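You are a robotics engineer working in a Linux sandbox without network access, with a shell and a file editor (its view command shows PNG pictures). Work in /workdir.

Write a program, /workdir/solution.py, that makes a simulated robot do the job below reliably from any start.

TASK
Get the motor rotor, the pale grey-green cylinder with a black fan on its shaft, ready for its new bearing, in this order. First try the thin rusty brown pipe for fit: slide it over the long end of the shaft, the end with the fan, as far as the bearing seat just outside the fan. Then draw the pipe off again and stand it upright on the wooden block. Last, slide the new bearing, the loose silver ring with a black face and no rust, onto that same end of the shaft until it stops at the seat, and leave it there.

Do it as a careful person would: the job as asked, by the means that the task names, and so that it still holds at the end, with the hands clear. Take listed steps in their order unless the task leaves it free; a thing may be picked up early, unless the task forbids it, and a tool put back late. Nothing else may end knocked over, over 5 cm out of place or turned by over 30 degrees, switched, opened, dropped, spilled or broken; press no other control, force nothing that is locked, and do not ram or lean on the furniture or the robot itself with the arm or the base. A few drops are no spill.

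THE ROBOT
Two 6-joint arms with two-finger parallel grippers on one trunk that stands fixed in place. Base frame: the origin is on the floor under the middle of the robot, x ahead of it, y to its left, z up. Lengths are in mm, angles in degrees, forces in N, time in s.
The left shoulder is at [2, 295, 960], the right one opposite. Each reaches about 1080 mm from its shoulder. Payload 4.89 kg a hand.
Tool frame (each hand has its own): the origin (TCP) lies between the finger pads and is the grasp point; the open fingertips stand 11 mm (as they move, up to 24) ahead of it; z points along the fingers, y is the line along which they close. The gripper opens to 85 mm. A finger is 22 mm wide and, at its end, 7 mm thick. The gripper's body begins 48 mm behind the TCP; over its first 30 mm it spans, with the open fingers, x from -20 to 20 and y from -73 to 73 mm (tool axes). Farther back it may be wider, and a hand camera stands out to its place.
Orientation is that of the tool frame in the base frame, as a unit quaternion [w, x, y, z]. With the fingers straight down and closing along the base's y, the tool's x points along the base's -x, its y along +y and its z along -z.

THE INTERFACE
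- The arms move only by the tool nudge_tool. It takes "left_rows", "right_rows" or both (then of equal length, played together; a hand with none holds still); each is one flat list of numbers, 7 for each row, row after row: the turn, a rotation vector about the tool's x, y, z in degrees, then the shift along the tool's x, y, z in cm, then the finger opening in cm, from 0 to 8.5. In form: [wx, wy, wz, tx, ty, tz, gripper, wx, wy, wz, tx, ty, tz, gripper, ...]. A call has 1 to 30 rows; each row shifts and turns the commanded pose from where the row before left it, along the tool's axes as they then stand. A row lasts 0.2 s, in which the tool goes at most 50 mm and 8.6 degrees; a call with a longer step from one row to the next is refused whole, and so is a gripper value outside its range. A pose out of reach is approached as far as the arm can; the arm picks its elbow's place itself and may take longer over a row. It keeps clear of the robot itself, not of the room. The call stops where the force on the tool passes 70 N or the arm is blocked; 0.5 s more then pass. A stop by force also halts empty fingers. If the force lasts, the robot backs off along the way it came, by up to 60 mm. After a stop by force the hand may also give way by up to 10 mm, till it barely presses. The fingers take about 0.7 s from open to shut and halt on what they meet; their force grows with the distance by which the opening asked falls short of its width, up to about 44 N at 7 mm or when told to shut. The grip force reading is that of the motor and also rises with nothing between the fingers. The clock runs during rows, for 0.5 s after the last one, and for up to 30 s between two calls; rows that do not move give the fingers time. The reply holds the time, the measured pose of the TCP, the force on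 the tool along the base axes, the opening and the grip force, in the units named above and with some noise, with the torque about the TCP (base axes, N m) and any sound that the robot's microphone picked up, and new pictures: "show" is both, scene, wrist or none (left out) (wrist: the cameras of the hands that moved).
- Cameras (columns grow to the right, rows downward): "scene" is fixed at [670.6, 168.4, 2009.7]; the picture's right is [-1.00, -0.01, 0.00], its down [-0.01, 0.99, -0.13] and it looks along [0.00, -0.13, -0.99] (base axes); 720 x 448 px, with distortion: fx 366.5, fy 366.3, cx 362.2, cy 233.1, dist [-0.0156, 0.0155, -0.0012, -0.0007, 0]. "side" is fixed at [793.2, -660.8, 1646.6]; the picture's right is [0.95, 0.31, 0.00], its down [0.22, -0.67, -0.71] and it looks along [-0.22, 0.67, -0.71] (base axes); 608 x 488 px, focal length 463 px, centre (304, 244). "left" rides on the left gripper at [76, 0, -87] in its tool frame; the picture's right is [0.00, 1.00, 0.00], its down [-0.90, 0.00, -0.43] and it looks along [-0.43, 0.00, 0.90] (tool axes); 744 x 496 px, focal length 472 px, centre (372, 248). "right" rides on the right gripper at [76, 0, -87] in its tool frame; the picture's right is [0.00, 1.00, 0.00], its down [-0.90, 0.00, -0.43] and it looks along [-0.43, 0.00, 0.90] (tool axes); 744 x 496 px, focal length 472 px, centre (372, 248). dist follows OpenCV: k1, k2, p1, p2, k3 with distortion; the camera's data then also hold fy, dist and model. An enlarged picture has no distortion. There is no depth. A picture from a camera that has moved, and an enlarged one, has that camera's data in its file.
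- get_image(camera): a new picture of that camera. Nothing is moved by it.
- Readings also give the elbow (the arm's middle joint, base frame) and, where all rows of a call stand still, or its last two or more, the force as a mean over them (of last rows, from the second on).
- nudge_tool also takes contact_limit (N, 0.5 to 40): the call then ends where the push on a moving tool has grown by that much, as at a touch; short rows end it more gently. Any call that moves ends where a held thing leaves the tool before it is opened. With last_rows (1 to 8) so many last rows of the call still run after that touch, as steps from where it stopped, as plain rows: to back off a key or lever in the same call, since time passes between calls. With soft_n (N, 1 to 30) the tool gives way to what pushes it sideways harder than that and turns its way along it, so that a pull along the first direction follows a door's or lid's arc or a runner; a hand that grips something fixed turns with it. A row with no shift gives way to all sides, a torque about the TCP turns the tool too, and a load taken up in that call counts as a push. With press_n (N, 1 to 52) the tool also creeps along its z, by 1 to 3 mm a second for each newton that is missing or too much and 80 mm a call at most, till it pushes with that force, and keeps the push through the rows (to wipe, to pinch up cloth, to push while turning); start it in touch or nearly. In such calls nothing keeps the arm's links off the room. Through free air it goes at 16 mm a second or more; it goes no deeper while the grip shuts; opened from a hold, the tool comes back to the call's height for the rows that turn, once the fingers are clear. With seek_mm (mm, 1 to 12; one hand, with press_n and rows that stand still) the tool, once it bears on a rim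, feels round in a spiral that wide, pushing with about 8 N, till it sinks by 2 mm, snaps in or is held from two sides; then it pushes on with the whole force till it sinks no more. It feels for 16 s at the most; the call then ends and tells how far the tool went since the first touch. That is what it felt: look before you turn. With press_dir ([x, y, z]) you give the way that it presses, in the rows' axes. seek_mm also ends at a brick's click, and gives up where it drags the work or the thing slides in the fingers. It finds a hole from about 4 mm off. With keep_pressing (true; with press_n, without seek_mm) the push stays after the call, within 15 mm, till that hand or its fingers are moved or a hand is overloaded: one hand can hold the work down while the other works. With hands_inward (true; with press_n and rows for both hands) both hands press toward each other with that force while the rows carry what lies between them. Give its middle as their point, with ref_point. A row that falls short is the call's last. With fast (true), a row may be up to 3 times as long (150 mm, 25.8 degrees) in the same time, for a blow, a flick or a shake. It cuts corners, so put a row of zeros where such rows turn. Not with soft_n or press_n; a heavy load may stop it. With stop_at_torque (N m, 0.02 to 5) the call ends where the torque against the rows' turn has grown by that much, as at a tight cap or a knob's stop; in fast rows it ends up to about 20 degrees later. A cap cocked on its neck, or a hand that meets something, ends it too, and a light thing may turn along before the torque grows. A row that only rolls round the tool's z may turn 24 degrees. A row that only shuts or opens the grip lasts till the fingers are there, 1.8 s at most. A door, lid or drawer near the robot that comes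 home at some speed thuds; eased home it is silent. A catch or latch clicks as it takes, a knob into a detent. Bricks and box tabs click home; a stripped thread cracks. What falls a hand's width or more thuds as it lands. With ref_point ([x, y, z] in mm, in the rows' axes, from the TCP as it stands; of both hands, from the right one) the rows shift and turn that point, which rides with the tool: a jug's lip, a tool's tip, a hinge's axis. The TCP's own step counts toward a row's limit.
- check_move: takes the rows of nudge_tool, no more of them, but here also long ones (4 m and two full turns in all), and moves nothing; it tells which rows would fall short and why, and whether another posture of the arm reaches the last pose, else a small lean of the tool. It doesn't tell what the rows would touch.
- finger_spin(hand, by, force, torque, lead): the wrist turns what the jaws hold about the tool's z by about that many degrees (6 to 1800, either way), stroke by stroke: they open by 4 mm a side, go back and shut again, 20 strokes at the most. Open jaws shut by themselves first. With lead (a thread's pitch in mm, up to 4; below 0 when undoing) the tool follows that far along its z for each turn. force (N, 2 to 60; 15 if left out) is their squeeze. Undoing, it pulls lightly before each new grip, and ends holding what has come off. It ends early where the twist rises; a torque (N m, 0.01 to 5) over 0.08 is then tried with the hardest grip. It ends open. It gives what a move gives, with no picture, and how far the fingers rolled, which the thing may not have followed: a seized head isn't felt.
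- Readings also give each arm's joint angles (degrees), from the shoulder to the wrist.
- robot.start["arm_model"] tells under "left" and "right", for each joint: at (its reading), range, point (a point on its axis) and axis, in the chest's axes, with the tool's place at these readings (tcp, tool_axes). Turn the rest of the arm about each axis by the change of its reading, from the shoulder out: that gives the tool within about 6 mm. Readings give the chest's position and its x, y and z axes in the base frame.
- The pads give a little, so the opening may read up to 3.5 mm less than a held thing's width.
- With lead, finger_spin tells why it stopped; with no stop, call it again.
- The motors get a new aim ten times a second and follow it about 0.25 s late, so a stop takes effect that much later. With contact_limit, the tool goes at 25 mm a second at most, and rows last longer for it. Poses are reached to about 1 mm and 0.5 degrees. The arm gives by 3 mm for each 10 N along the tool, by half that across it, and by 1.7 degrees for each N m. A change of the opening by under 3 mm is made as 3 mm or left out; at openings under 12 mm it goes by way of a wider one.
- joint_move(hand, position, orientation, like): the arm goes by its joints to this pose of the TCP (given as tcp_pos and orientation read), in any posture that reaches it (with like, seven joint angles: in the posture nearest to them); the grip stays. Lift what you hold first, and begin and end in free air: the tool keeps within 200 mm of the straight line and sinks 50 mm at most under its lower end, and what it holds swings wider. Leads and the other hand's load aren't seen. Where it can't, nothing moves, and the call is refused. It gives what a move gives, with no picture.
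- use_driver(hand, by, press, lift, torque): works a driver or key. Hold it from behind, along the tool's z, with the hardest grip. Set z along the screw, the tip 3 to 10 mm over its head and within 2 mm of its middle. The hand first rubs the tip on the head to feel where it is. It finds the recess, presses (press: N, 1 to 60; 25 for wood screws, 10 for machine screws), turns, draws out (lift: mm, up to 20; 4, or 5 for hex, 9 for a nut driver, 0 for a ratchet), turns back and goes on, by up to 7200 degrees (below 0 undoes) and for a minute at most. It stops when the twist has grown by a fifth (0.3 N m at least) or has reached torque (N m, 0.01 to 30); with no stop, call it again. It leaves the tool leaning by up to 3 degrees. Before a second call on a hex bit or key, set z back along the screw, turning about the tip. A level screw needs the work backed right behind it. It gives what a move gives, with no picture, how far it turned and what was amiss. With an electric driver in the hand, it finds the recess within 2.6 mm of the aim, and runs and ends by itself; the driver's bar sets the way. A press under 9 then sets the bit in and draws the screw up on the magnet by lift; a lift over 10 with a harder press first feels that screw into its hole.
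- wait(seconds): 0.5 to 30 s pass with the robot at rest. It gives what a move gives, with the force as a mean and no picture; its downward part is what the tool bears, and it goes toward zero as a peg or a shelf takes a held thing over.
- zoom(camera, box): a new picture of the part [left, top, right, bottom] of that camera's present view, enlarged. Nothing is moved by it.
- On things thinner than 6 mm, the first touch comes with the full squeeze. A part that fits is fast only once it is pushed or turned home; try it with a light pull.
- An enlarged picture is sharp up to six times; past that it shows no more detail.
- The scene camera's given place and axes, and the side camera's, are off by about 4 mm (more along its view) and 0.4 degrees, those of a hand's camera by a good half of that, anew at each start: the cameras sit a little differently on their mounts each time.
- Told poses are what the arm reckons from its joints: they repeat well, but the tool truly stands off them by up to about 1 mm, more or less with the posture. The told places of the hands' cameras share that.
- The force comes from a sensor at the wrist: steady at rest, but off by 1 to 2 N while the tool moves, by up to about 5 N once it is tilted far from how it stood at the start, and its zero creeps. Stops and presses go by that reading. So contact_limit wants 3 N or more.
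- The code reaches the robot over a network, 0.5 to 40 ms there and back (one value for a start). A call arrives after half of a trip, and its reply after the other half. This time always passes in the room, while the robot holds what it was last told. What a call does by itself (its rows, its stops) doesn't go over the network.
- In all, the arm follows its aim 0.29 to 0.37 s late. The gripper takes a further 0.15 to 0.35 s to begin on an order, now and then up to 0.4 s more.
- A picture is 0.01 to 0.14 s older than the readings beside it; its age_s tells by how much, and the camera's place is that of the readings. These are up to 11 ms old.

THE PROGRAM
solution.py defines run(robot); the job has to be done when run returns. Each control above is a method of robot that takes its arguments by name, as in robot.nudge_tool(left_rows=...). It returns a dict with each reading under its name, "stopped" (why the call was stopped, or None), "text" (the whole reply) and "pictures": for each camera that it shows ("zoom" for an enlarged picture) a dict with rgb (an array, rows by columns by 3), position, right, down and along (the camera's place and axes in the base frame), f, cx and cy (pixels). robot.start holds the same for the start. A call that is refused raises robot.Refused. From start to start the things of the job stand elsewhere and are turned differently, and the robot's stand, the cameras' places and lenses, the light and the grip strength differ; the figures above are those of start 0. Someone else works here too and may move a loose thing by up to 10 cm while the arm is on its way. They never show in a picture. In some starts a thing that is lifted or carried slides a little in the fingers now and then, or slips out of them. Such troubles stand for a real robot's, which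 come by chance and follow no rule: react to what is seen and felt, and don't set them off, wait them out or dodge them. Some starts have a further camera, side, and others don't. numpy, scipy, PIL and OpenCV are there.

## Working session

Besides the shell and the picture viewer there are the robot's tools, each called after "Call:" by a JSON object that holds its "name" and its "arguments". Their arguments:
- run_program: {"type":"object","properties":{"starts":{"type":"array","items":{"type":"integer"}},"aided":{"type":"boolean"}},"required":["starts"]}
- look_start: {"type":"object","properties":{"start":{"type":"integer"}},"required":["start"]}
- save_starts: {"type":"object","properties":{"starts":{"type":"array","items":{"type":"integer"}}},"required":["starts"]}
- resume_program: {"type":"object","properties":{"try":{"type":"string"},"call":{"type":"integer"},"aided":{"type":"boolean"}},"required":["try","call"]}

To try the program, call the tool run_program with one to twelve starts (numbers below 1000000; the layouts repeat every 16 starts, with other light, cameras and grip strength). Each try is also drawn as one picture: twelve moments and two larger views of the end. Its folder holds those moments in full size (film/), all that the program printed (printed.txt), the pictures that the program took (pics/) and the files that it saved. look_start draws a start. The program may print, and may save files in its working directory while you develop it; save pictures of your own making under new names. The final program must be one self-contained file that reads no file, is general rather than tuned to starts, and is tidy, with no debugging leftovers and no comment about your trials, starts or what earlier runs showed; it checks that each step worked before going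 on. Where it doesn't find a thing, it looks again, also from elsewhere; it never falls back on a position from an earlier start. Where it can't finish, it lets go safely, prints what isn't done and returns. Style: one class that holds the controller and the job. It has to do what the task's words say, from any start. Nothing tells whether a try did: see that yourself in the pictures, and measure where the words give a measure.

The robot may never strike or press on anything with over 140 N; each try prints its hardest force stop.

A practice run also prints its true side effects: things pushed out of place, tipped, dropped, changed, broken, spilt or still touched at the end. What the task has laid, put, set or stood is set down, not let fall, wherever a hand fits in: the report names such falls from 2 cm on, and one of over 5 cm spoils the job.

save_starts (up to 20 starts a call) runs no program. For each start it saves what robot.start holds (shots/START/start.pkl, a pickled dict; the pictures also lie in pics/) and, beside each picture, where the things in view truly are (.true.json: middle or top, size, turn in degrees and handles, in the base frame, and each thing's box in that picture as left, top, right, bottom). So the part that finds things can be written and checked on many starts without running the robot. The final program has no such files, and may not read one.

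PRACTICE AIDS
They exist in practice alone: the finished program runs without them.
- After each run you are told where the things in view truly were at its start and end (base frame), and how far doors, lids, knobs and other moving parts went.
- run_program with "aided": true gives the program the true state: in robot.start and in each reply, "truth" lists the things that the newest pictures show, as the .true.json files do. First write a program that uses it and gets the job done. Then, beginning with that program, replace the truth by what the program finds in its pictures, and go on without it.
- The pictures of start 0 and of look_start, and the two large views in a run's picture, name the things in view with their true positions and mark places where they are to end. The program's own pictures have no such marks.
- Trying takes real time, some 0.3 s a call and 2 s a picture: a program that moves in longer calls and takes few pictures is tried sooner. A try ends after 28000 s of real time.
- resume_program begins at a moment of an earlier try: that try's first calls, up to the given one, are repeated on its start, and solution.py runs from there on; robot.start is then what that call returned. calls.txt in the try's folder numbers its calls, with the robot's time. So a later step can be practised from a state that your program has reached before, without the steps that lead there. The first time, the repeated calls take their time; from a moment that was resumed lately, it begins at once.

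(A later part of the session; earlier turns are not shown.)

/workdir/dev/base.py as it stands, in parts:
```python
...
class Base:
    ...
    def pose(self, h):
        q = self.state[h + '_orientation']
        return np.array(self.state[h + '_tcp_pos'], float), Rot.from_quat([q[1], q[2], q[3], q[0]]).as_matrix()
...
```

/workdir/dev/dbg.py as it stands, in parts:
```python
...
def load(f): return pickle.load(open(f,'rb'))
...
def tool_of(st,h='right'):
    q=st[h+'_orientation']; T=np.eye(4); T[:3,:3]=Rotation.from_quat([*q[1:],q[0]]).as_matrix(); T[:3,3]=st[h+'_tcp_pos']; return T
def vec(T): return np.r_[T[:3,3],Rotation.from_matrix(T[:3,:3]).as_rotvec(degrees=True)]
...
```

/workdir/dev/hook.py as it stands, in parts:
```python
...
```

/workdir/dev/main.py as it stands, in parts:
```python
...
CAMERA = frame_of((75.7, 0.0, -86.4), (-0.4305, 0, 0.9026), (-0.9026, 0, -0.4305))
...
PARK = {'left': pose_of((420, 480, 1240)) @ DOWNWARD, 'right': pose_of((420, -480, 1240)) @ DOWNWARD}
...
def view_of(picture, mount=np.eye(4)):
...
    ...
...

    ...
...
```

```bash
                                          corners((-14, 14), (s * (half + 3), s * (half + 20)), (tip - 40,))])))
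        hide(view, carry(tool, corners((-14, 18), (s * (half - 1), s * (half + 45)), (tip - 75, tip - 33))))


def without(view, thing, pose):
    """A copy of the view in which the thing at this pose hides what lies behind it."""
    view = SimpleNamespace(**{**vars(view), 'hidden': view.hidden.copy()})
    angles = np.linspace(0, 2 * np.pi, 24)
    for z0, z1, radius in thing.body:
        hide(view, carry(pose, [(radius * np.cos(a), radius * np.sin(a), z) for a in angles for z in (z0, z1)]))
    return view


def outline(thing, eye):
    """The edge points seen from the eye: rows of place, tangent, outward direction and brightness step."""
    rows = []
    heading, distance = np.arctan2(eye[1], eye[0]), np.hypot(eye[0], eye[1])
    for z0, z1, radius, sign in thing.sides:
        for side in (-1, 1) if distance > 1.2 * radius else ():
            angle = heading + side * np.arccos(radius / distance)
            c, s = np.cos(angle), np.sin(angle)
            rows += [[radius * c, radius * s, z, 0, 0, 1, c, s, 0, sign]
                     for z in np.linspace(z0, z1, int(3 * np.sqrt(z1 - z0)))]
    for z, radius, sign in thing.rims:
        angles = np.linspace(0, 2 * np.pi, int(11 * np.sqrt(radius)), endpoint=False)
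        rows += [[radius * c, radius * s, z, -s, c, 0, c, s, 0, sign] for c, s in zip(np.cos(angles), np.sin(angles))]
    if rows:
        places = np.array(rows)[:, :3]
        rays = (eye - places) / norm(eye - places, axis=1, keepdims=True)
        path = places[:, None] + rays[:, None] * np.geomspace(1.0, 250.0, 60)[:, None]
        across, along = np.hypot(path[..., 0], path[..., 1]), path[..., 2]
        blocked = np.any([(along > z0) & (along < z1) & (across < radius - 0.35) & (across > thing.bore + 0.1)
                          for z0, z1, radius in thing.body], axis=(0, 2))
        rows = [row for row, behind in zip(rows, blocked) if not behind]
    for start, end, outward, sign in thing.lines:
        rows += [[*place, *unit(np.subtract(end, start)), *outward, sign] for place in np.linspace(start, end, 20)]
    return np.reshape(rows, (-1, 10))


def edges_in(view, thing, pose):
    """Where the thing's edges fall in the view, and how they move with each of its six freedoms."""
    rows = outline(thing, carry(inv(pose), view.pose[:3, 3]))
    rows = rows[visible(view, project(view, carry(pose, rows[:, :3])))]
    places = carry(pose, rows[:, :3])
    pixels = project(view, places)
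    tangent, outward = (project(view, carry(pose, rows[:, :3] + 0.1 * rows[:, k:k + 3])) - pixels for k in (3, 6))
    normal = tangent[:, ::-1] * [1, -1] / (norm(tangent, axis=1, keepdims=True) + 1e-9)
    normal *= np.where((normal * outward).sum(1, keepdims=True) < 0, -1, 1)
    slope = np.stack([project(view, carry(pose @ step_of(d[:3], d[3:]), rows[:, :3])) - pixels
                      for d in 0.01 * np.eye(6)], -1) / 0.01
    noise = np.hypot(0.5, 0.12 * view.focal[0] / norm(places - view.pose[:3, 3], axis=1))
    return SimpleNamespace(pixels=pixels, normal=normal, slope=slope, sign=rows[:, 9], noise=noise)


def edge_field(view, blur):
    """For each pixel, the direction of its edge without and with the sign of the step."""
    image = cv2.GaussianBlur(np.log(view.rgb + 20), (0, 0), blur)
    gx, gy = (cv2.Sobel(image, cv2.CV_32F, *order) * (blur / 8) for order in ((1, 0), (0, 1)))
    power = (gx * gx + gy * gy).mean(2) + 0.06 ** 2
    return np.dstack([(gx * gx - gy * gy).mean(2) / power, 2 * (gx * gy).mean(2) / power,
                      gx.mean(2) / np.sqrt(power), gy.mean(2) / np.sqrt(power)])


def search(thing, pose, views, doubt):
    """The pose within the doubt whose outline lies best on the views' edges, by a narrowing random search."""
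    random = np.random.default_rng(0)
    mean, cover = np.zeros(6), np.diag(doubt ** 2)
    for _ in range(8):
        trials = random.multivariate_normal(np.zeros(6), cover, 1500)
        score, count = np.zeros(len(trials)), 0
        for view in views:
            edges = edges_in(view, thing, pose @ step_of(mean[:3], mean[3:]))
            if len(edges.pixels) < 5:
                continue
            pixels = edges.pixels + np.einsum('nij,tj->tni', edges.slope, trials, optimize=True)
            blur = np.clip(0.22 * np.median(pixels.std(0)), 1.0, 6.0)
            (nx, ny), sign = edges.normal.T, edges.sign
            weights = np.column_stack([(sign == 0) * (nx * nx - ny * ny), (sign == 0) * 2 * nx * ny,
                                       sign * nx, sign * ny])
            score += sample(edge_field(view, blur), pixels).reshape(len(trials), -1) @ weights.ravel()
            count += len(nx)
        score -= 0.003 * max(count, 1) * (((mean + trials) / (doubt + 1e-3)) ** 2).sum(1)
        best = trials[np.argsort(-score)[:30]]
        mean, cover = mean + best[:5].mean(0), np.cov(best.T) + 0.05 * cover
    return pose @ step_of(mean[:3], mean[3:])


def edge_offsets(view, edges, reach):
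    """How far off each edge point the nearest edge of the picture lies, and its contrast."""
    across = np.arange(-12, 12.5, 0.5)
    normal, sign = edges.normal[:, None], edges.sign[:, None]
    rungs = edges.pixels[:, None] + across[:, None] * normal
    profile = np.mean([sample(view.rgb, rungs + along * normal[..., ::-1] * [1, -1]) for along in range(-2, 3)], 0)
    profile = cv2.GaussianBlur(profile, (9, 1), 1.5)
    rise = np.gradient(profile, 0.5, axis=1)
    strength = np.where(sign == 0, np.sqrt((rise ** 2).mean(2)), sign * rise.mean(2))
    contrast = np.maximum(strength, 0) / (profile.mean(2) + 20)
    contrast = contrast / (contrast + 0.04)
    contrast *= (strength >= np.roll(strength, 1, 1)) & (strength > np.roll(strength, -1, 1))
    merit = contrast * np.exp(-0.5 * (across / reach[:, None]) ** 2)
    at, index = merit[:, 1:-1].argmax(1) + 1, np.arange(len(merit))
    before, top, after = (strength[index, at + k] for k in (-1, 0, 1))
    offset = across[at] + np.clip(0.25 * (after - before) / np.maximum(2 * top - before - after, 1e-6), -0.5, 0.5)
    return offset, contrast[index, at]


def fit(thing, guess, views, doubt):
    """The thing's pose near the guess, and the share of its outline that the views bear out."""
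    doubt = np.asarray(doubt, float)
    pose = search(thing, guess, views, doubt)
    stiffness = 1 / (doubt + 1e-3) ** 2
    for width in (3.0, 2.2, 1.6, 1.2, 1.0, 1.0):
        matrix, pull, matched = np.diag(stiffness), -stiffness * np.concatenate(difference(guess, pose)), []
        for view in views:
            edges = edges_in(view, thing, pose)
            if len(edges.pixels) < 5:
                continue
            offset, contrast = edge_offsets(view, edges, 1.5 * width * edges.noise)
            weight = 0.2 * (contrast / edges.noise / (1 + (offset / (width * edges.noise)) ** 2)) ** 2
            slope = np.einsum('ni,nij->nj', edges.normal, edges.slope)
            matrix += slope.T @ (weight[:, None] * slope)
            pull += slope.T @ (weight * offset)
            matched += list((contrast > 0.3) & (np.abs(offset) < 1.5 * edges.noise))
        step = np.linalg.solve(matrix, pull)
        pose = pose @ step_of(step[:3], step[3:])
    return pose, sum(matched) / (len(matched) + 10)


def mount_of(picture):
    """How a hand's camera sits off its told place, from the wide open fingers in its picture."""
    view = view_of(picture)
    seen, support = fit(OPEN_FINGERS, view.pose @ inv(CAMERA), [view], (3, 3, 4, 0.01, 0.01, 0.15))
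    return inv(CAMERA) @ inv(seen) @ view.pose if support > 0.3 else np.eye(4)


def plan_of(view, area, height, cell):
    """The view laid flat on a level plane: each cell's place, brightness and hues, and whether it is seen."""
    xs, ys = np.arange(area[0], area[1], cell), np.arange(area[2], area[3], cell)
    points = np.stack(np.broadcast_arrays(xs[:, None], ys, height), -1)
    pixels = project(view, points)
    span = cell * view.focal[0] / norm(points.mean((0, 1)) - view.pose[:3, 3])
    image = np.log(sample(cv2.GaussianBlur(view.rgb, (0, 0), max(0.4 * span, 0.3)), pixels) + 12)
    red, green, blue = np.moveaxis(image, -1, 0)
    return SimpleNamespace(points=points, image=np.dstack([image.mean(2), red - green, green - blue]),
                           seen=visible(view, pixels, 1), span=span)


def around(point, half):
    return point[0] - half, point[0] + half, point[1] - half, point[1] + half


def agreement(views, height):
    """How well the grain of two views agrees on the level plane at this height."""
    plans = [plan_of(view, REACH, height, 3.0) for view in views]
    both = cv2.erode((plans[0].seen & plans[1].seen).astype(np.uint8), np.ones((11, 11))) > 0
    a, b = (np.tanh(20 * (cv2.GaussianBlur(grey, (0, 0), 0.8) - cv2.GaussianBlur(grey, (0, 0), 3)))[both]
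            for grey in (plan.image[..., 0] for plan in plans))
    return a @ b / np.sqrt((a @ a + 100) * (b @ b + 100))


def blend(image, kernel):
    return cv2.filter2D(image, -1, kernel, borderType=cv2.BORDER_CONSTANT)


def covered(u, v, u0, u1, half):
    return np.hypot(u, v) < half if u0 == u1 else (u > u0) & (u < u1) & (np.abs(v) < half)


def likenesses(thing, view, area, level, count):
    """The frames on a level surface where the view looks most like the thing lying there, best first."""
    looks, gain = thing.looks, np.float32([1, 3, 3])
    plan = plan_of(view, area, level + looks.height, looks.cell)
    if not plan.seen.any():
        return []
    image = (plan.image - np.median(plan.image[plan.seen], axis=0)) * gain * plan.seen[..., None]
    size = int(np.hypot(np.abs(looks.window[:2]).max(), looks.window[2]) / looks.cell) + 1
    x, y = np.mgrid[-size:size + 1, -size:size + 1] * looks.cell
    best, heading = np.full(plan.seen.shape, -1.0), np.zeros(plan.seen.shape)
    for turn in looks.turns:
        c, s = np.cos(np.radians(turn)), np.sin(np.radians(turn))
        u, v = x * c + y * s, y * c - x * s
        window = covered(u, v, *looks.window).astype(np.float32)
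        window /= window.sum()
        model = np.zeros((*u.shape, 3), np.float32)
        for *patch, colour in looks.patches:
            model[covered(u, v, *patch)] = colour * gain
        model = cv2.GaussianBlur(model, (0, 0), max(0.5, 0.7 / plan.span))
        model -= (model * window[..., None]).sum((0, 1))
        common = sum(blend(image[..., k], model[..., k] * window) for k in range(3))
        varied = blend((image ** 2).sum(2), window) - (blend(image, window) ** 2).sum(2)
        expected = ((model ** 2).sum(2) * window).sum()
        score = common / np.sqrt((varied + 0.15 * expected) * expected) * plan.seen
        heading[score > best] = turn
        best = np.maximum(best, score)
    frames = []
    while len(frames) < count and best.max() > 0.3:
        at = np.unravel_index(best.argmax(), best.shape)
        frames.append(step_of(plan.points[at] - looks.height * UP, (0, 0, heading[at])))
        best[norm(plan.points - plan.points[at], axis=-1) < 60] = -1
    return frames


class RotorJob:
    """The controller and the job. One hand works at a time; a step that fails raises RuntimeError."""

    def __init__(self, robot):
        self.robot = robot
        self.reading = robot.start
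        self.arms = {hand: arm_of(robot.start, hand) for hand in PARK}
        self.mounts = {hand: mount_of(robot.start['pictures'][hand]) for hand in PARK}
        self.opening = dict.fromkeys(PARK, WIDE_OPEN)
        self.hand = 'left'
        self.part = None  # what the working hand holds
        self.held = None  # that part's pose in the tool frame
        self.places = {}  # each thing's pose as last known
        self.sources = {}  # the tool's pose where each part was taken off the bench
        self.bench = None
        self.overview = None
        self.random = np.random.default_rng(0)

    # Moving

    def tool(self):
        w, x, y, z = self.reading[self.hand + '_orientation']
        return pose_of(self.reading[self.hand + '_tcp_pos'], Rotation.from_quat([x, y, z, w]).as_matrix())

    def joints(self, hand):
        return np.array(self.reading[hand + '_joint angles'])[self.arms[hand].moving]

    def width(self):
        return self.reading[self.hand + '_width']

    def follow(self, path, **options):
        """Lead the tool through the poses; returns whether it was stopped on the way."""
        last = self.tool()
        for first in range(0, len(path), 30):
            rows = []
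            for pose in path[first:first + 30]:
                shift, turn = difference(last, pose)
                rows += [*turn, *shift / 10, self.opening[self.hand] / 10]
                last = pose
            self.reading = self.robot.nudge_tool(**{self.hand + '_rows': [float(v) for v in rows]}, **options)
            self.check_hold()
            if self.reading['stopped']:
                return True
        return False

    def check_hold(self):
        if self.part is None:
            return
        self.places[self.part.name] = self.tool() @ self.held
        if self.width() < self.part.width - 5:
            part, self.part = self.part, None
            raise RuntimeError(f'the {part.name} has left the fingers')

    def move(self, goal):
        if self.follow(line(self.tool(), goal, 20.0)):
            raise RuntimeError('the hand was stopped on its way')

    def feel(self, goal, stride, limit=4.0):
        """Go straight and slowly toward the goal; returns whether something was touched."""
        return self.follow(line(self.tool(), goal, stride), contact_limit=limit)

    def set_fingers(self, opening):
        self.opening[self.hand] = opening
        self.follow([self.tool()])

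    def rest(self):
        self.reading = self.robot.wait(seconds=0.6)
        self.check_hold()

    def room(self, hand, joints, ignore=None):
        """How far the arm, its hand and its load are from the bench and from the known things."""
        tool, points, _ = forward(self.arms[hand], joints)
        loaded = self.part is not None and hand == self.hand
        balls = hand_balls(self.part.width if loaded else HALF_OPEN)
        links = np.linspace(points[2:5], points[3:6], 5).reshape(-1, 3)
        centres = np.vstack([carry(tool, balls[:, :3]), links])
        radii = np.r_[balls[:, 3], np.full(len(links), 60.0)]
        height = (centres[:, 2] - radii).min() - self.bench
        if loaded:
            load = balls_of(self.part)
            centres = np.vstack([centres, carry(tool @ self.held, load[:, :3])])
            radii = np.r_[radii, load[:, 3]]
            height = min(height, centres[-len(load):, 2].min() - self.bench)
        gaps = [(gap_to(thing, self.places[thing.name], centres) - radii).min() for thing in THINGS
                if thing.name in self.places and thing is not ignore and thing is not self.part]
        return height, min(gaps, default=np.inf)

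    def strain(self, hand, tool, ignore):
        """How awkward a pose is for this hand; infinite where it is out of reach or has no room."""
        arm = self.arms[hand]
        joints = inverse(arm, tool, arm.at)
        if joints is None:
            return np.inf
        height, gap = self.room(hand, joints, ignore)
        if height < 0 or gap < 2:
            return np.inf
        outward = unit((tool[:3, 3] - arm.points[0]) * [1, 1, 0])
        excess = [(60 - joints[2]) / 30, (abs(joints[4] - 90) - 35) / 25, (abs(joints[5]) - 140) / 20,
                  (40 - gap) / 20, -2 * tool[:3, 2] @ outward]
        return (np.maximum(excess, 0) ** 2).sum() + 4 * tool[2, 2] + np.abs(joints - self.joints(hand)).sum() / 400

    def choose(self, hand, options, stations, ignore=None):
        """The option whose stations, a list of tool poses, suit the hand best, or None."""
        costs = [max(self.strain(hand, tool, ignore) for tool in stations(option)) for option in options]
        return options[np.argmin(costs)] if min(costs) < np.inf else None

    def crossing(self, start, end):
        """A straight path that turns the tool as the joints would, or None where it lacks reach or room."""
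        arm = self.arms[self.hand]
        first, last = inverse(arm, start, self.joints(self.hand)), inverse(arm, end, arm.at)
        if first is None or last is None:
            return None
        count = int(max(norm((end - start)[:3, 3]) / 20, np.abs(last - first).sum() / 8)) + 1
        path, joints = [], first
        for t in np.linspace(0, 1, count + 1):
            axes = forward(arm, first + t * (last - first))[0][:3, :3]
            path.append(pose_of((start + t * (end - start))[:3, 3], axes))
            joints = inverse(arm, path[-1], joints)
            if joints is None or min(np.subtract(self.room(self.hand, joints), (35, 15))) < 0:
                return None
        return path

    def route(self, start, goal):
        """Poses that lead up, across as low as there is room, and down to the goal, or None."""
        for level in min(start[2, 3], goal[2, 3]) + np.arange(0, 350, 25):
            path = self.crossing(*(raised(pose, max(level - pose[2, 3], 0)) for pose in (start, goal)))
            if path:
                return [start, *path, goal]
        return None

    def travel(self, goal):
        for attempt in range(2):
            poses = self.route(self.tool(), goal)
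            if poses is not None:
                break
            if attempt or goal is PARK[self.hand]:
                raise RuntimeError('there is no free way for the hand')
            self.travel(PARK[self.hand])
        path = [pose for start, end in zip(poses, poses[1:]) for pose in line(start, end, 30.0)]
        stopped = self.follow(path)
        shift, turn = difference(self.tool(), goal)
        if stopped or norm(shift) > 8 or norm(turn) > 3:
            raise RuntimeError('the hand did not get where it was sent')

    def park(self):
        if norm(difference(self.tool(), PARK[self.hand])[0]) > 10:
            self.travel(PARK[self.hand])

    def use(self, hand):
        if hand != self.hand:
            self.park()
            self.hand = hand

    # Seeing

    def view(self, box=None):
        """A picture from the working hand's camera, enlarged if a box is given, with its fingers masked."""
        if box is None:
            self.reading = self.robot.get_image(camera=self.hand)
            picture = self.reading['pictures'][self.hand]
        else:
            self.reading = self.robot.zoom(camera=self.hand, box=box)
            picture = self.reading['pictures']['zoom']
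        self.check_hold()
        view = view_of(picture, self.mounts[self.hand])
        hide_fingers(view, self.tool(), self.width())
        return view

    def enlarged(self, view, points):
        """A new picture of the part of the view that holds the points."""
        size = np.array(view.hidden.shape[::-1])
        pixels = project(view, points)
        low, high = np.clip([pixels.min(0) - 15, pixels.max(0) + 15], 0, size)
        half = size * np.clip(((high - low) / size).max(), 0.25, 0.9) / 2
        middle = np.clip((low + high) / 2, half, size - half)
        return self.view([int(v) for v in (*(middle - half), *(middle + half))])

    def past_load(self, view):
        return view if self.part is None else without(view, self.part, self.tool() @ self.held)

    def measure_bench(self):
        """Find the bench's height as the level on which two pictures from above agree."""
        self.bench = min(self.reading[hand + '_tcp_pos'][2] for hand in PARK) - 150
        self.use('right')
        for ahead in (540, 640):
            views = []
            for side in (-280, -170):
                self.travel(pose_of((ahead, side, PARK['right'][2, 3])) @ DOWNWARD)
                views.append(self.view())
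            heights = np.arange(600.0, self.bench, 6.0)
            for spread in (np.arange(-6.0, 6.1, 0.75), 0):
                scores = [agreement(views, height) for height in heights]
                heights = heights[np.argmax(scores)] + spread
            if max(scores) > 0.25:
                self.bench = float(heights)
                return
        raise RuntimeError('the bench was not found')

    def leads(self, thing):
        """Points to look at for the thing: where it last was, where the fixed cameras suggest, then everywhere."""
        if thing.name in self.places:
            yield carry(self.places[thing.name], extent_of(thing).mean(0))
        for camera in (None, 'scene', 'side'):
            if camera is None:
                view = self.overview
            elif camera in self.robot.start['pictures']:
                if self.part is None:
                    self.park()
                view = view_of(self.robot.get_image(camera=camera)['pictures'][camera])
            else:
                continue
            for frame in likenesses(thing, view, REACH, self.bench, 1 if camera is None else 3):
                yield carry(frame @ thing.rests[0], extent_of(thing).mean(0))
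        for y in np.arange(REACH[2] + 150, REACH[3], 200):
            for x in (700, 900):
                yield np.array([x, y, self.bench])

    def look_at(self, point):
        """A view of the point from above, clear of the fingers and their load, or None if no hand gets one."""
        spots = [(0, -0.17, 1)] if self.part is None else [(-0.45, -0.12, 1), (0.45, -0.12, 1)]
        options = [pose_of(point) @ heading @ step_of(turn=(0, pitch, 0)) @ pose_of(-carry(CAMERA, 330 * unit(spot)))
                   for heading in rolled(DOWNWARD)[::2] for pitch in (0, -20) for spot in spots]
        hands = [self.hand] if self.part else ['left', 'right'] if point[1] > 200 else ['right', 'left']
        for hand in hands:
            tool = self.choose(hand, options, lambda option: [option])
            if tool is not None:
                self.use(hand)
                if self.part is None:
                    self.opening[hand] = WIDE_OPEN
                self.travel(tool)
                return self.past_load(self.view())
        return None

    def recognise(self, thing, view, point):
        """The thing's pose if the view shows it near the point, or None."""
        groups = [[frame @ rest for rest in thing.rests]
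                  for frame in likenesses(thing, view, around(point, 220), self.bench, 2)]
        if thing.name in self.places:
            groups.append([self.places[thing.name]])
        groups = [[fit(thing, guess, [view], thing.doubt) for guess in group] for group in groups]
        group = max(groups, key=lambda fits: max(support for _, support in fits), default=[(None, 0)])
        if max(support for _, support in group) < 0.4:
            return None
        close = self.past_load(self.enlarged(view, carry(group[0][0], extent_of(thing))))
        pose, support = max((fit(thing, guess, [close], np.multiply(thing.doubt, 0.4)) for guess, _ in group),
                            key=lambda result: result[1])
        return pose if support > 0.45 else None

    def find(self, thing):
        for point in self.leads(thing):
            view = self.look_at(point)
            pose = None if view is None else self.recognise(thing, view, point)
            if pose is not None:
                self.places[thing.name] = pose
                return pose
        raise RuntimeError(f'the {thing.name} was not found')

    def measure_hold(self, view):
        """Take the held part's pose in the fingers from the view."""
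        for slack in (1, 4):
            doubt = (0.5, 2 * slack, 2 * slack, 2 * slack, 0.3, 0)
            pose, support = fit(self.part, self.tool() @ self.held, [view], doubt)
            if support > 0.55:
                self.held = inv(self.tool()) @ pose
                return
        part = self.part
        self.put_back()
        raise RuntimeError(f'the {part.name} does not sit well in the fingers')

    # Taking and leaving

    def grasp_for(self, hand, part, place):
        """The part's pose, rolled to where this hand best takes it, or None."""
        def stations(option):
            tool = option @ inv(part.grip)
            return [tool, backed(tool, 60), raised(tool, 60)]
        return self.choose(hand, rolled(place), stations, part)

    def pick(self, part):
        found = self.find(part)
        for hand in ('right', 'left'):
            place = self.grasp_for(hand, part, found)
            if place is not None:
                break
        else:
            raise RuntimeError(f'the {part.name} is out of reach')
        self.use(hand)
        self.opening[hand] = HALF_OPEN
        self.travel(backed(place @ inv(part.grip), 60))
        place, support = fit(part, place, [self.view()], part.doubt)
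        if support < 0.5:
            raise RuntimeError(f'the {part.name} is no longer where it was')
        tool = place @ inv(part.grip)
        lying = carry(tool, fingertips(part.width))[:, 2].min() < self.bench + 8
        above = raised(tool, 6 * lying)
        self.move(backed(above, 45))
        if self.feel(above, 4.0):
            raise RuntimeError(f'the fingers met something on their way to the {part.name}')
        if lying:
            tool = self.sources[part.name] = self.just_off_bench(tool, part.width)
        self.move(tool)
        self.set_fingers(0.0)
        if abs(self.width() - part.width) > 3:
            self.set_fingers(HALF_OPEN)
            raise RuntimeError(f'the fingers missed the {part.name}')
        self.part, self.held = part, part.grip
        self.get_clear()
        self.measure_hold(self.view())

    def just_off_bench(self, tool, width):
        """Touch the bench; returns the pose, lifted or lowered so that the fingers just clear it as they shut."""
        if not self.feel(raised(tool, -20), 1.5):
            raise RuntimeError('the fingers did not meet the bench')
        touched = carry(self.tool(), fingertips(self.width()))[:, 2].min()
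        if abs(touched - self.bench) > 7:
            raise RuntimeError('the fingers met something above the bench')
        return raised(tool, touched + 1.5 - carry(tool, fingertips(width))[:, 2].min())

    def mouth(self):
        """The middle of the held part's leading end, in the rotor's frame."""
        return (inv(self.places['rotor']) @ self.tool() @ self.held)[:3, 3]

    def get_clear(self):
        """Draw a held part off the shaft or lift it, or back the empty hand away."""
        if self.part is None:
            if self.tool()[2, 3] < self.bench + 180:
                self.feel(backed(self.tool(), 70), 5.0, 12.0)
        elif norm(self.mouth()[:2]) < 10 and -10 < self.mouth()[2] < CLEAR:
            for _ in range(4):
                if not self.slide(CLEAR + 5, 4.0, 7.0):
                    return
            raise RuntimeError(f'the {self.part.name} does not come off the shaft')
        else:
            self.move(raised(self.tool(), 45))

    def let_go(self):
        width, self.part = self.part.width, None
        self.set_fingers(width + 6)
        self.set_fingers(HALF_OPEN)
        self.get_clear()

    def footing_for(self, spot, support):
        """The spot, turned to where the working hand best stands its part on it, or None."""
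        def stations(option):
            tool = raised(option, 2) @ inv(self.held)
            return [tool, raised(tool, 45), backed(tool, 70)]
        return self.choose(self.hand, rolled(pose_of(spot)), stations, support)

    def set_down(self, spot, support=None):
        """Stand the held part upright on the spot, by touch."""
        footing = self.footing_for(spot, support)
        if footing is None:
            raise RuntimeError(f'there is no way to set the {self.part.name} down')
        self.travel(raised(footing, 45) @ inv(self.held))
        self.measure_hold(self.view())
        self.move(raised(footing, 14) @ inv(self.held))
        touched = self.feel(raised(footing, -10) @ inv(self.held), 1.5)
        if not touched or abs((self.tool() @ self.held)[2, 3] - spot[2]) > 8:
            raise RuntimeError(f'the {self.part.name} found no footing where it should')
        self.let_go()

    def put_back(self):
        """Lower the held part by touch to where it was taken from, and let go."""
        self.get_clear()
        source = self.sources.get(self.part.name)
        if source is not None and inverse(self.arms[self.hand], source, self.arms[self.hand].at) is not None:
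            self.travel(raised(source, 70))
        self.feel(raised(self.tool(), self.bench - self.tool()[2, 3]), 2.5)
        self.let_go()

    def relay_spot(self):
        """A bare spot on the bench, between the held part's place and the rotor, that both hands reach."""
        ends = [self.places[self.part.name][:3, 3], carry(self.places['rotor'], extent_of(ROTOR).mean(0))]
        spots = [np.r_[point[:2], self.bench] for point in np.linspace(*ends, 16)[4:]]
        spots = [spot for spot in spots if all(gap_to(thing, self.places[thing.name], [spot])[0] > 80
                                               for thing in THINGS if thing is not self.part)]
        spots.sort(key=lambda spot: plan_of(self.overview, around(spot, 45), self.bench, 5.0).image[..., 0].std())
        for spot in spots:
            if self.grasp_for('right', self.part, pose_of(spot)) is not None and self.footing_for(spot, None) is not None:
                return spot
        raise RuntimeError('there is no free spot that both hands reach')

    def take(self, part):
        """Get the part into the right hand."""
        if self.part not in (None, part):
            self.put_back()
        if self.part is None:
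            self.pick(part)
        if self.hand == 'left':
            self.set_down(self.relay_spot())
            self.pick(part)
        if self.hand == 'left':
            raise RuntimeError(f"the {part.name} is out of the right hand's reach")

    # Work on the shaft

    def at_shaft(self, offset):
        """The tool pose that holds the part in line with the shaft, its mouth at this offset from the seat."""
        return self.places['rotor'] @ pose_of(offset) @ inv(self.held)

    def slide(self, station, stride, limit):
        """Move the part along the shaft to the station; returns whether it was held up before."""
        way = self.places['rotor'][:3, 2] * (station - self.mouth()[2])
        return self.feel(pose_of(way) @ self.tool(), stride, limit)

    def centre(self, aim, station):
        """Bring the part's mouth to this offset from the shaft's axis, as closely as the arm can."""
        for _ in range(6):
            error = np.r_[aim, station] - self.mouth()
            if norm(error[:2]) < 0.2 and abs(error[2]) < 1:
                return
            self.feel(pose_of(self.places['rotor'][:3, :3] @ error) @ self.tool(), 3.0)

    def sight_shaft(self):
        """Bring the held part before the shaft and measure both from there; returns whether the shaft was seen."""
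        side_views = [(-105, 115, 15), (105, 115, 15)] if self.part is PIPE else [(-60, 70, 56), (60, 70, 56)]
        def stations(option):
            return [option @ pose_of(offset) @ inv(self.held) for offset in ((0, 0, 0), (0, 60, CLEAR), self.part.peek)]
        rotor = self.choose('right', rolled(self.places['rotor']), stations, ROTOR)
        if rotor is None:
            raise RuntimeError('the shaft is out of reach')
        self.places['rotor'] = rotor
        views = []
        for offset in side_views:
            if self.strain('right', self.at_shaft(offset), None) < np.inf:
                self.travel(self.at_shaft(offset))
                self.rest()
                view = self.view()
                views += [self.past_load(view), self.past_load(self.enlarged(view, carry(rotor, corners((-15, 15), (-15, 15), (-35, TIP)))))]
        if views:
            rotor, support = fit(ROTOR, rotor, views, (2, 2, 2, 0.4, 1, 0))
            if support < 0.4:
                return False
            self.places['rotor'] = rotor
        self.travel(self.at_shaft((0, 40, CLEAR + 10)))
        self.move(self.at_shaft((0, self.part.peek[1], CLEAR + 10)))
        self.feel(self.at_shaft(self.part.peek), 4.0)
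        self.rest()
        view = self.view()
        self.measure_hold(view)
        close = self.enlarged(view, np.vstack([carry(rotor, corners((-12, 12), (-12, 12), (-20, TIP))),
                                               carry(self.tool() @ self.held, corners((-1, 1), (-1, 1), (0,)) * self.part.width / 2)]))
        rotor, support = fit(ROTOR, rotor, [self.past_load(view), self.past_load(close)], (1, 1, 0.5, 0.1, 0.1, 0))
        self.places['rotor'] = rotor
        return support > 0.3

    def pass_step(self):
        """Try offsets round the measured axis, likeliest first, till the part's mouth goes over the shaft's step."""
        self.move(self.at_shaft((0, 0, CLEAR)))
        possible = 0.6 * self.random.standard_t(4, (1200, 2))
        aim, ahead = np.zeros(2), STEP + 5
        self.centre(aim, TIP + 6)
        if self.slide(ahead, 2.5, 4.0):
            raise RuntimeError(f'the {self.part.name} met the tip of the shaft')
        for _ in range(20):
            self.centre(aim, ahead)
            self.slide(STEP - 10, 1.2, 4.0)
            if self.mouth()[2] < STEP - 6:
                return
            possible = possible[norm(possible - self.mouth()[:2], axis=1) > 0.55]
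            aim = possible[(cdist(possible, possible) < 0.55).sum(1).argmax()]
            ahead = self.mouth()[2] + 3
            self.slide(ahead, 3.0, 7.0)
        raise RuntimeError(f'the {self.part.name} does not go over the step of the shaft')

    def slide_to_seat(self, part):
        self.take(part)
        if not self.sight_shaft():
            self.find(ROTOR)
            if not self.sight_shaft():
                raise RuntimeError('the shaft is not seen clearly')
        self.pass_step()
        self.slide(6, 2.5, 4.0)
        for _ in range(8):
            before = self.mouth()[2]
            if self.slide(-10, 1.2, 4.0) and self.mouth()[2] > before - 0.7:
                break
        else:
            raise RuntimeError(f'the {part.name} met no stop on the shaft')
        if abs(self.mouth()[2]) > 6:
            raise RuntimeError(f'the {part.name} stuck before the seat')

    # The job

    def survey(self):
        self.measure_bench()
        self.park()
        self.overview = view_of(self.robot.get_image(camera='scene')['pictures']['scene'])
        self.find(BLOCK)
        self.find(ROTOR)

    def try_pipe(self):
        self.slide_to_seat(PIPE)

    def pipe_stands(self):
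        pipe = inv(self.places['block']) @ self.find(PIPE)
        return pipe[2, 2] > 0.99 and np.abs(pipe[:2, 3]).max() < 33 and abs(pipe[2, 3]) < 10

    def stand_pipe(self):
        self.take(PIPE)
        self.get_clear()
        top = self.find(BLOCK)[:3, 3]
        aside = carry(inv(self.places['rotor']), top) * [1, 1, 0]
        self.set_down(top + 8 * unit(self.places['rotor'][:3, :3] @ aside * [1, 1, 0]), BLOCK)
        pipe, support = fit(PIPE, self.places['pipe'], [self.view()], (2, 2, 2, 1.5, 1.5, 0))
        if (support < 0.5 or pipe[2, 2] < 0.99) and not self.pipe_stands():
            raise RuntimeError('the pipe does not stand on the block')

    def fit_bearing(self):
        self.find(ROTOR)
        self.slide_to_seat(BEARING)
        self.let_go()
        view = self.look_at(self.places['rotor'][:3, 3])
        close = self.enlarged(view, carry(self.places['rotor'], corners((-30, 30), (-30, 30), (-45, TIP))))
        bearing, support = fit(BEARING, self.places['bearing'], [close], (1.5, 1.5, 3, 2, 2, 0))
        rotor, _ = fit(ROTOR, self.places['rotor'], [without(close, BEARING, bearing)], (1.5, 1.5, 1.5, 0.3, 1, 0))
        if support < 0.4 or norm(difference(rotor, bearing)[0]) > 4:
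            raise RuntimeError('the bearing is not seen at its seat')

    def check_pipe(self):
        if self.part is not None or not self.pipe_stands():
            self.stand_pipe()

    def attempt(self, step, tries=6):
        """Carry out a step, getting clear and beginning it anew when it fails; returns whether it worked."""
        for count in range(tries):
            try:
                if count:
                    self.get_clear()
                step()
                return True
            except (RuntimeError, self.robot.Refused) as trouble:
                print(f'Setback: {trouble}.')
        return False

    def withdraw(self):
        if self.part is not None:
            self.put_back()
        self.opening[self.hand] = WIDE_OPEN
        self.park()

    def run(self):
        steps = [(self.survey, 'finding the rotor and the block'),
                 (self.try_pipe, 'trying the pipe on the shaft'),
                 (self.stand_pipe, 'standing the pipe on the block'),
                 (self.fit_bearing, 'sliding the bearing to its seat'),
                 (self.check_pipe, 'seeing that the pipe still stands')]
        while steps and self.attempt(steps[0][0]):
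            print(f'Done: {steps.pop(0)[1]}.')
        if not self.attempt(self.withdraw, 3):
            steps.append((self.withdraw, 'taking the hands away'))
        for _, work in steps:
            print(f'Not done: {work}.')


def run(robot):
    RotorJob(robot).run()
EOF
cat > dev/hook.py <<'EOF'


# ---- development hook
import pickle as _pickle, sys as _sys, time as _time
np.set_printoptions(precision=2, suppress=True, linewidth=170)
_log = open('log.txt', 'w'); _n = [0]; _job = [None]
def _say(*a): print(*a, file=_log, flush=True)
def _stack():
    f = _sys._getframe(2); out = []
    while f:
        if f.f_code.co_name in RotorJob.__dict__ and f.f_code.co_name not in ('run', 'attempt'): out.append(f.f_code.co_name)
        f = f.f_back
    return '<'.join(out[:3])
_fit = fit
def fit(thing, guess, views, doubt):
    pose, support = _fit(thing, guess, views, doubt)
    name = getattr(thing, 'name', 'fingers'); where = _stack(); job = _job[0]
    _n[0] += 1
    _say(f'  fit{_n[0]:03d} {name} {where} s={support:.2f} at', pose[:3, 3].round(1), 'z', pose[:3, 2].round(3).tolist(), 'moved', np.concatenate(difference(guess, pose))[:5])
    if job is not None:
        small = [dict(vars(v), rgb=cv2.imencode('.png', v.rgb.astype(np.uint8))[1], hidden=cv2.imencode('.png', v.hidden)[1]) for v in views]
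        _pickle.dump(dict(name=name, where=where, guess=guess, views=small, doubt=doubt, pose=pose, support=support, tool=job.tool(), held=job.held, width=job.width(), hand=job.hand, mount=job.mounts[job.hand], places=dict(job.places)), open(f'fit{_n[0]:03d}.pkl', 'wb'))
    return pose, support
_follow = RotorJob.follow
def follow(self, path, **options):
    try:
        return _follow(self, path, **options)
    finally:
        r = self.reading; h = self.hand
        extra = f' mouth {self.mouth()}' if self.part is not None and norm(self.mouth()) < 70 else ''
        _say(f"{r['clock']:6.1f} {h[0]} {_stack()} n={len(path)} at {r[h + '_tcp_pos']} F={r[h + '_force']} w={r[h + '_width']} q={self.joints(h).round().astype(int).tolist()}{extra}", 'STOP ' + r['stopped'][:60] if r['stopped'] else '')
RotorJob.follow = follow
_init = RotorJob.__init__
def init(self, robot):
    _init(self, robot); _job[0] = self
RotorJob.__init__ = init
_print = print
def print(*a, **k):
    _print(*a, **k)
    if 'file' not in k: _print('##', *a, 'bench', _job[0].bench, file=_log, flush=True)
_lik = likenesses
def likenesses(thing, view, area, level, count):
    out = _lik(thing, view, area, level, count); _say('  like', thing.name, [f[:2, 3].round().tolist() for f in out]); return out
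EOF
cat > dev/mk.sh <<'EOF'
#!/bin/sh
cd /workdir; if [ "$1" = final ]; then cp dev/main.py solution.py; else cat dev/main.py dev/hook.py > solution.py; fi; python3 -m py_compile solution.py && wc -l solution.py
EOF
chmod +x dev/mk.sh; dev/mk.sh
cat > /tmp/t1.py <<'EOF'
import sys,time,pickle; sys.path.insert(0,'/workdir/dev')
from main import *
import vis
np.set_printoptions(precision=2, suppress=True, linewidth=170)
print(PIPE.grip, vis.grip_pose(60,[0,17,75.5]), inv(PIPE.grip))
print(inv(BEARING.grip)@[-11,0,23,1], np.abs(CAMERA-vis.CAMERA).max())
for p in (PIPE,BEARING):
    t=p.rests[0]@inv(p.grip); print(carry(t,fingertips(p.width))[:,2], carry(t,fingertips(60))[:,2], (carry(t,hand_balls(60)[:,:3])[:,2]-hand_balls(60)[:,3]).min())
s=pickle.load(open('/workdir/shots/0/start.pkl','rb'))
rng=np.random.default_rng(0)
for h in ('left','right'):
    arm=arm_of(s,h); ok=0;t=time.time()
    for i in range(200):
        q=rng.uniform([-40,10,30,60,25,-165],[50,60,110,190,155,165]); T=forward(arm,q)[0]
        r=inverse(arm,T,arm.at); ok+= r is not None and np.abs(r-q).max()<1
    print(h,ok,time.time()-t)
EOF
OMP_NUM_THREADS=1 python3 /tmp/t1.py
```

```text
1061 solution.py
[[  0.    -0.5    0.87 -56.9 ]
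 [ -1.     0.     0.     0.  ]
 [ -0.    -0.87  -0.5   52.5 ]
 [  0.     0.     0.     1.  ]] [[ 0.   -1.    0.    0.  ]
 [-0.5   0.   -0.87 17.  ]
 [ 0.87  0.   -0.5  75.5 ]
 [ 0.    0.    0.    1.  ]] [[-0.   -1.   -0.   -0.  ]
 [-0.5  -0.   -0.87 17.02]
 [ 0.87  0.   -0.5  75.53]
 [ 0.    0.    0.    1.  ]]
[0.   0.03 1.5  1.  ] 7.676515066945555e-06
[13.88 13.88  3.11  3.11] [18.54 18.54  7.77  7.77] 7.772592492138092
[ 1.51  1.51 15.05 15.05] [ 4.47  4.47 18.02 18.02] 4.474453634275463
left 200 0.40997934341430664
right 198 0.4185338020324707
```

Call:
{"name": "run_program", "arguments": {"starts": [1]}}

```text
start 1: the program crashed; ended at 7 s after 3 calls; force stops 0; side effects: none; picture: runs/008_start1/film.png
truly, at the start (base frame, mm): steel drift pipe middle [646.0, -67.0, 873.0], turned 0.0 degrees; front bearing seat top [790.0, -185.0, 922.0], turned -90.0 degrees; hardwood block top [690.0, -300.0, 898.0], turned -90.0 degrees; new bearing middle [896.0, 423.0, 866.0], turned 111.0 degrees; hardwood block middle [690.0, -300.0, 879.0], turned -90.0 degrees; motor rotor middle [790.0, -95.0, 907.0], turned -90.0 degrees
truly, at the end (base frame, mm): steel drift pipe middle [646.0, -67.0, 873.0], turned 0.0 degrees; front bearing seat top [790.0, -185.0, 922.0], turned -90.0 degrees; hardwood block top [690.0, -300.0, 898.0], turned -90.0 degrees; new bearing middle [896.0, 423.0, 866.0], turned 111.0 degrees; hardwood block middle [690.0, -300.0, 879.0], turned -90.0 degrees
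Traceback (most recent call last):
  File "solution.py", line 1018, in run
    RotorJob(robot).run()
    ~~~~~~~~~~~~~~~~~~~^^
  File "solution.py", line 1009, in run
    while steps and self.attempt(steps[0][0]):
                    ~~~~~~~~~~~~^^^^^^^^^^^^^
  File "solution.py", line 991, in attempt
    step()
    ~~~~^^
  File "solution.py", line 947, in survey
    self.measure_bench()
    ~~~~~~~~~~~~~~~~~~^^
  File "solution.py", line 650, in measure_bench
    views.append(self.view())
                 ~~~~~~~~~^^
  File "solution.py", line 627, in view
    hide_fingers(view, self.tool(), self.width())
                       ~~~~~~~~~^^
  File "solution.py", line 483, in tool
    w, x, y, z = self.reading[self.hand + '_orientation']
                 ~~~~~~~~~~~~^^^^^^^^^^^^^^^^^^^^^^^^^^^^
KeyError: 'right_orientation'
```

```bash
cd /workdir; cat runs/008_start1/calls.txt | cut -c1-200; cat > /tmp/t2.py <<'EOF'
import sys,time,pickle; sys.path.insert(0,'/workdir/dev')
from main import *
from dbg import tool_of, vec
D=[]
for i in range(56):
    s=pickle.load(open(f'/workdir/shots/{i}/start.pkl','rb'))
    for h in PARK: D.append(vec(inv(tool_of(s,h))@view_of(s['pictures'][h]).pose@inv(CAMERA)))
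print(np.mean(D,0).round(3).tolist(),np.std(D,0).round(3).tolist())
EOF
python3 /tmp/t2.py; awk 'length>120' dev/main.py | wc -l; grep -c '^$' dev/main.py
```

```text
1 5.1 s nudge_tool
2 7.0 s nudge_tool
3 7.0 s get_image
[0.059, 0.022, 0.069, 0.003, 0.026, -0.0] [0.44, 0.464, 0.305, 0.057, 0.059, 0.062]
3
156
```

```bash
cd /workdir; cat > /tmp/t2.py <<'EOF'
import sys,time,pickle,glob; sys.path.insert(0,'/workdir/dev')
from main import *
from dbg import tool_of, vec, load
s=load('/workdir/shots/0/start.pkl'); print(vec(inv(tool_of(s))@view_of(s['pictures']['right']).pose@inv(CAMERA)))
for f in sorted(glob.glob('runs/003_start0/[pr]?.pkl')):
    p=load(f); print(f[-6:],vec(inv(tool_of(p['state']))@view_of(p).pose@inv(CAMERA)))
EOF
python3 /tmp/t2.py
```

```text
[-0.06  0.77  0.43 -0.06  0.03  0.04]
p0.pkl [-0.09 -0.33  0.62  0.05 -0.07  0.02]
p1.pkl [-0.19 -0.7   0.66  0.1   0.05  0.14]
p2.pkl [-0.23 -0.44  0.57  0.07 -0.01  0.13]
p3.pkl [-0.24  0.1   0.58 -0.    0.05 -0.02]
p4.pkl [-0.28 -0.32  0.2  -0.03  0.05 -0.  ]
p5.pkl [-0.25 -0.28  0.58  0.08  0.08  0.01]
p6.pkl [-0.62 -0.43  0.61 -0.07 -0.02 -0.01]
p7.pkl [-0.23 -0.32  0.31  0.09  0.04  0.1 ]
p8.pkl [-0.79 -0.61 -0.51 -0.08 -0.08  0.03]
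p9.pkl [-0.91 -0.3  -0.43 -0.01  0.03 -0.03]
r0.pkl [-0.06 -0.22  0.53  0.01  0.01  0.02]
r1.pkl [ 0.18 -0.02  0.41 -0.01  0.1   0.05]
r2.pkl [ 0.05 -0.3   0.57 -0.02  0.04  0.04]
r3.pkl [ 0.05 -0.26  0.56  0.03  0.12  0.04]
r4.pkl [ 0.2  -0.32  0.39  0.1   0.05 -0.01]
r5.pkl [ 0.06 -0.81  0.39  0.01  0.05  0.06]
r6.pkl [ 0.31 -0.33  0.15 -0.02  0.06  0.06]
r7.pkl [ 0.43 -0.18  0.14  0.06 -0.02  0.06]
r8.pkl [ 0.29 -0.55  0.3   0.06 -0.06  0.04]
r9.pkl [ 0.31 -0.5   0.17 -0.01  0.02 -0.03]
```

```bash
cd /workdir; python3 - <<'EOF'
s=open('dev/main.py').read()
old=s[s.index("        if box is None:\n            self.reading = self.robot.get_image"):s.index("        view = view_of(picture, self.mounts[self.hand])")]
new='''        if box is None:
            self.rest()
            picture = self.robot.get_image(camera=self.hand)['pictures'][self.hand]
        else:
            picture = self.robot.zoom(camera=self.hand, box=box)['pictures']['zoom']
'''
s=s.replace(old,new)
s=s.replace("                self.rest()\n                view = self.view()\n","                view = self.view()\n").replace("        self.rest()\n        view = self.view()\n","        view = self.view()\n")
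open('dev/main.py','w').write(s)
EOF
dev/mk.sh
```

```text
1057 solution.py
```

Call:
{"name": "run_program", "arguments": {"starts": [1]}}

```text
start 1: the program ran to its end; ended at 1154 s after 517 calls; force stops 0; side effects: none; picture: runs/009_start1/film.png
truly, at the start (base frame, mm): steel drift pipe middle [646.0, -67.0, 873.0], turned 0.0 degrees; front bearing seat top [790.0, -185.0, 922.0], turned -90.0 degrees; hardwood block top [690.0, -300.0, 898.0], turned -90.0 degrees; new bearing middle [896.0, 423.0, 866.0], turned 111.0 degrees; hardwood block middle [690.0, -300.0, 879.0], turned -90.0 degrees; motor rotor middle [790.0, -95.0, 907.0], turned -90.0 degrees
truly, at the end (base frame, mm): steel drift pipe middle [646.0, -67.0, 873.0], turned 0.0 degrees; front bearing seat top [790.0, -185.0, 922.0], turned -90.0 degrees; hardwood block top [690.0, -300.0, 898.0], turned -90.0 degrees; new bearing middle [896.0, 423.0, 866.0], turned 111.0 degrees
truly, parts that move: new bearing inner race turns from 0 (shut) to 360 (open) degrees: 0 at the start, 0 to 0 on the way, 0 at the end; shaft seal box lid turns from 0 (shut) to 150 (open) degrees: -0 at the start, -0 to -0 on the way, -0 at the end; repair kit box lid turns from 0 (shut) to 150 (open) degrees: -0 at the start, -0 to -0 on the way, -0 at the end; bearing box lid turns from 0 (shut) to 150 (open) degrees: -0 at the start, -0 to -0 on the way, -0 at the end; upper puller jaw turns from -6 (shut) to 28 (open) degrees: 21 at the start, 21 to 21 on the way, 21 at the end; front puller jaw turns from -6 (shut) to 28 (open) degrees: -0.3 at the start, -0.3 to -0.3 on the way, -0.3 at the end; puller spindle slides from -60 (shut) to 2 (open) mm: 0 at the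 start, 0 to 0 on the way, 0 at the end; puller screw turns from -14400 (shut) to 480 (open) degrees: -0 at the start, -0 to -0 on the way, -0 at the end
Setback: the rotor was not found.
Setback: the rotor was not found.
Setback: the rotor was not found.
Setback: the rotor was not found.
Setback: the rotor was not found.
Setback: the rotor was not found.
Not done: finding the rotor and the block.
Not done: trying the pipe on the shaft.
Not done: standing the pipe on the block.
Not done: sliding the bearing to its seat.
Not done: seeing that the pipe still stands.
```

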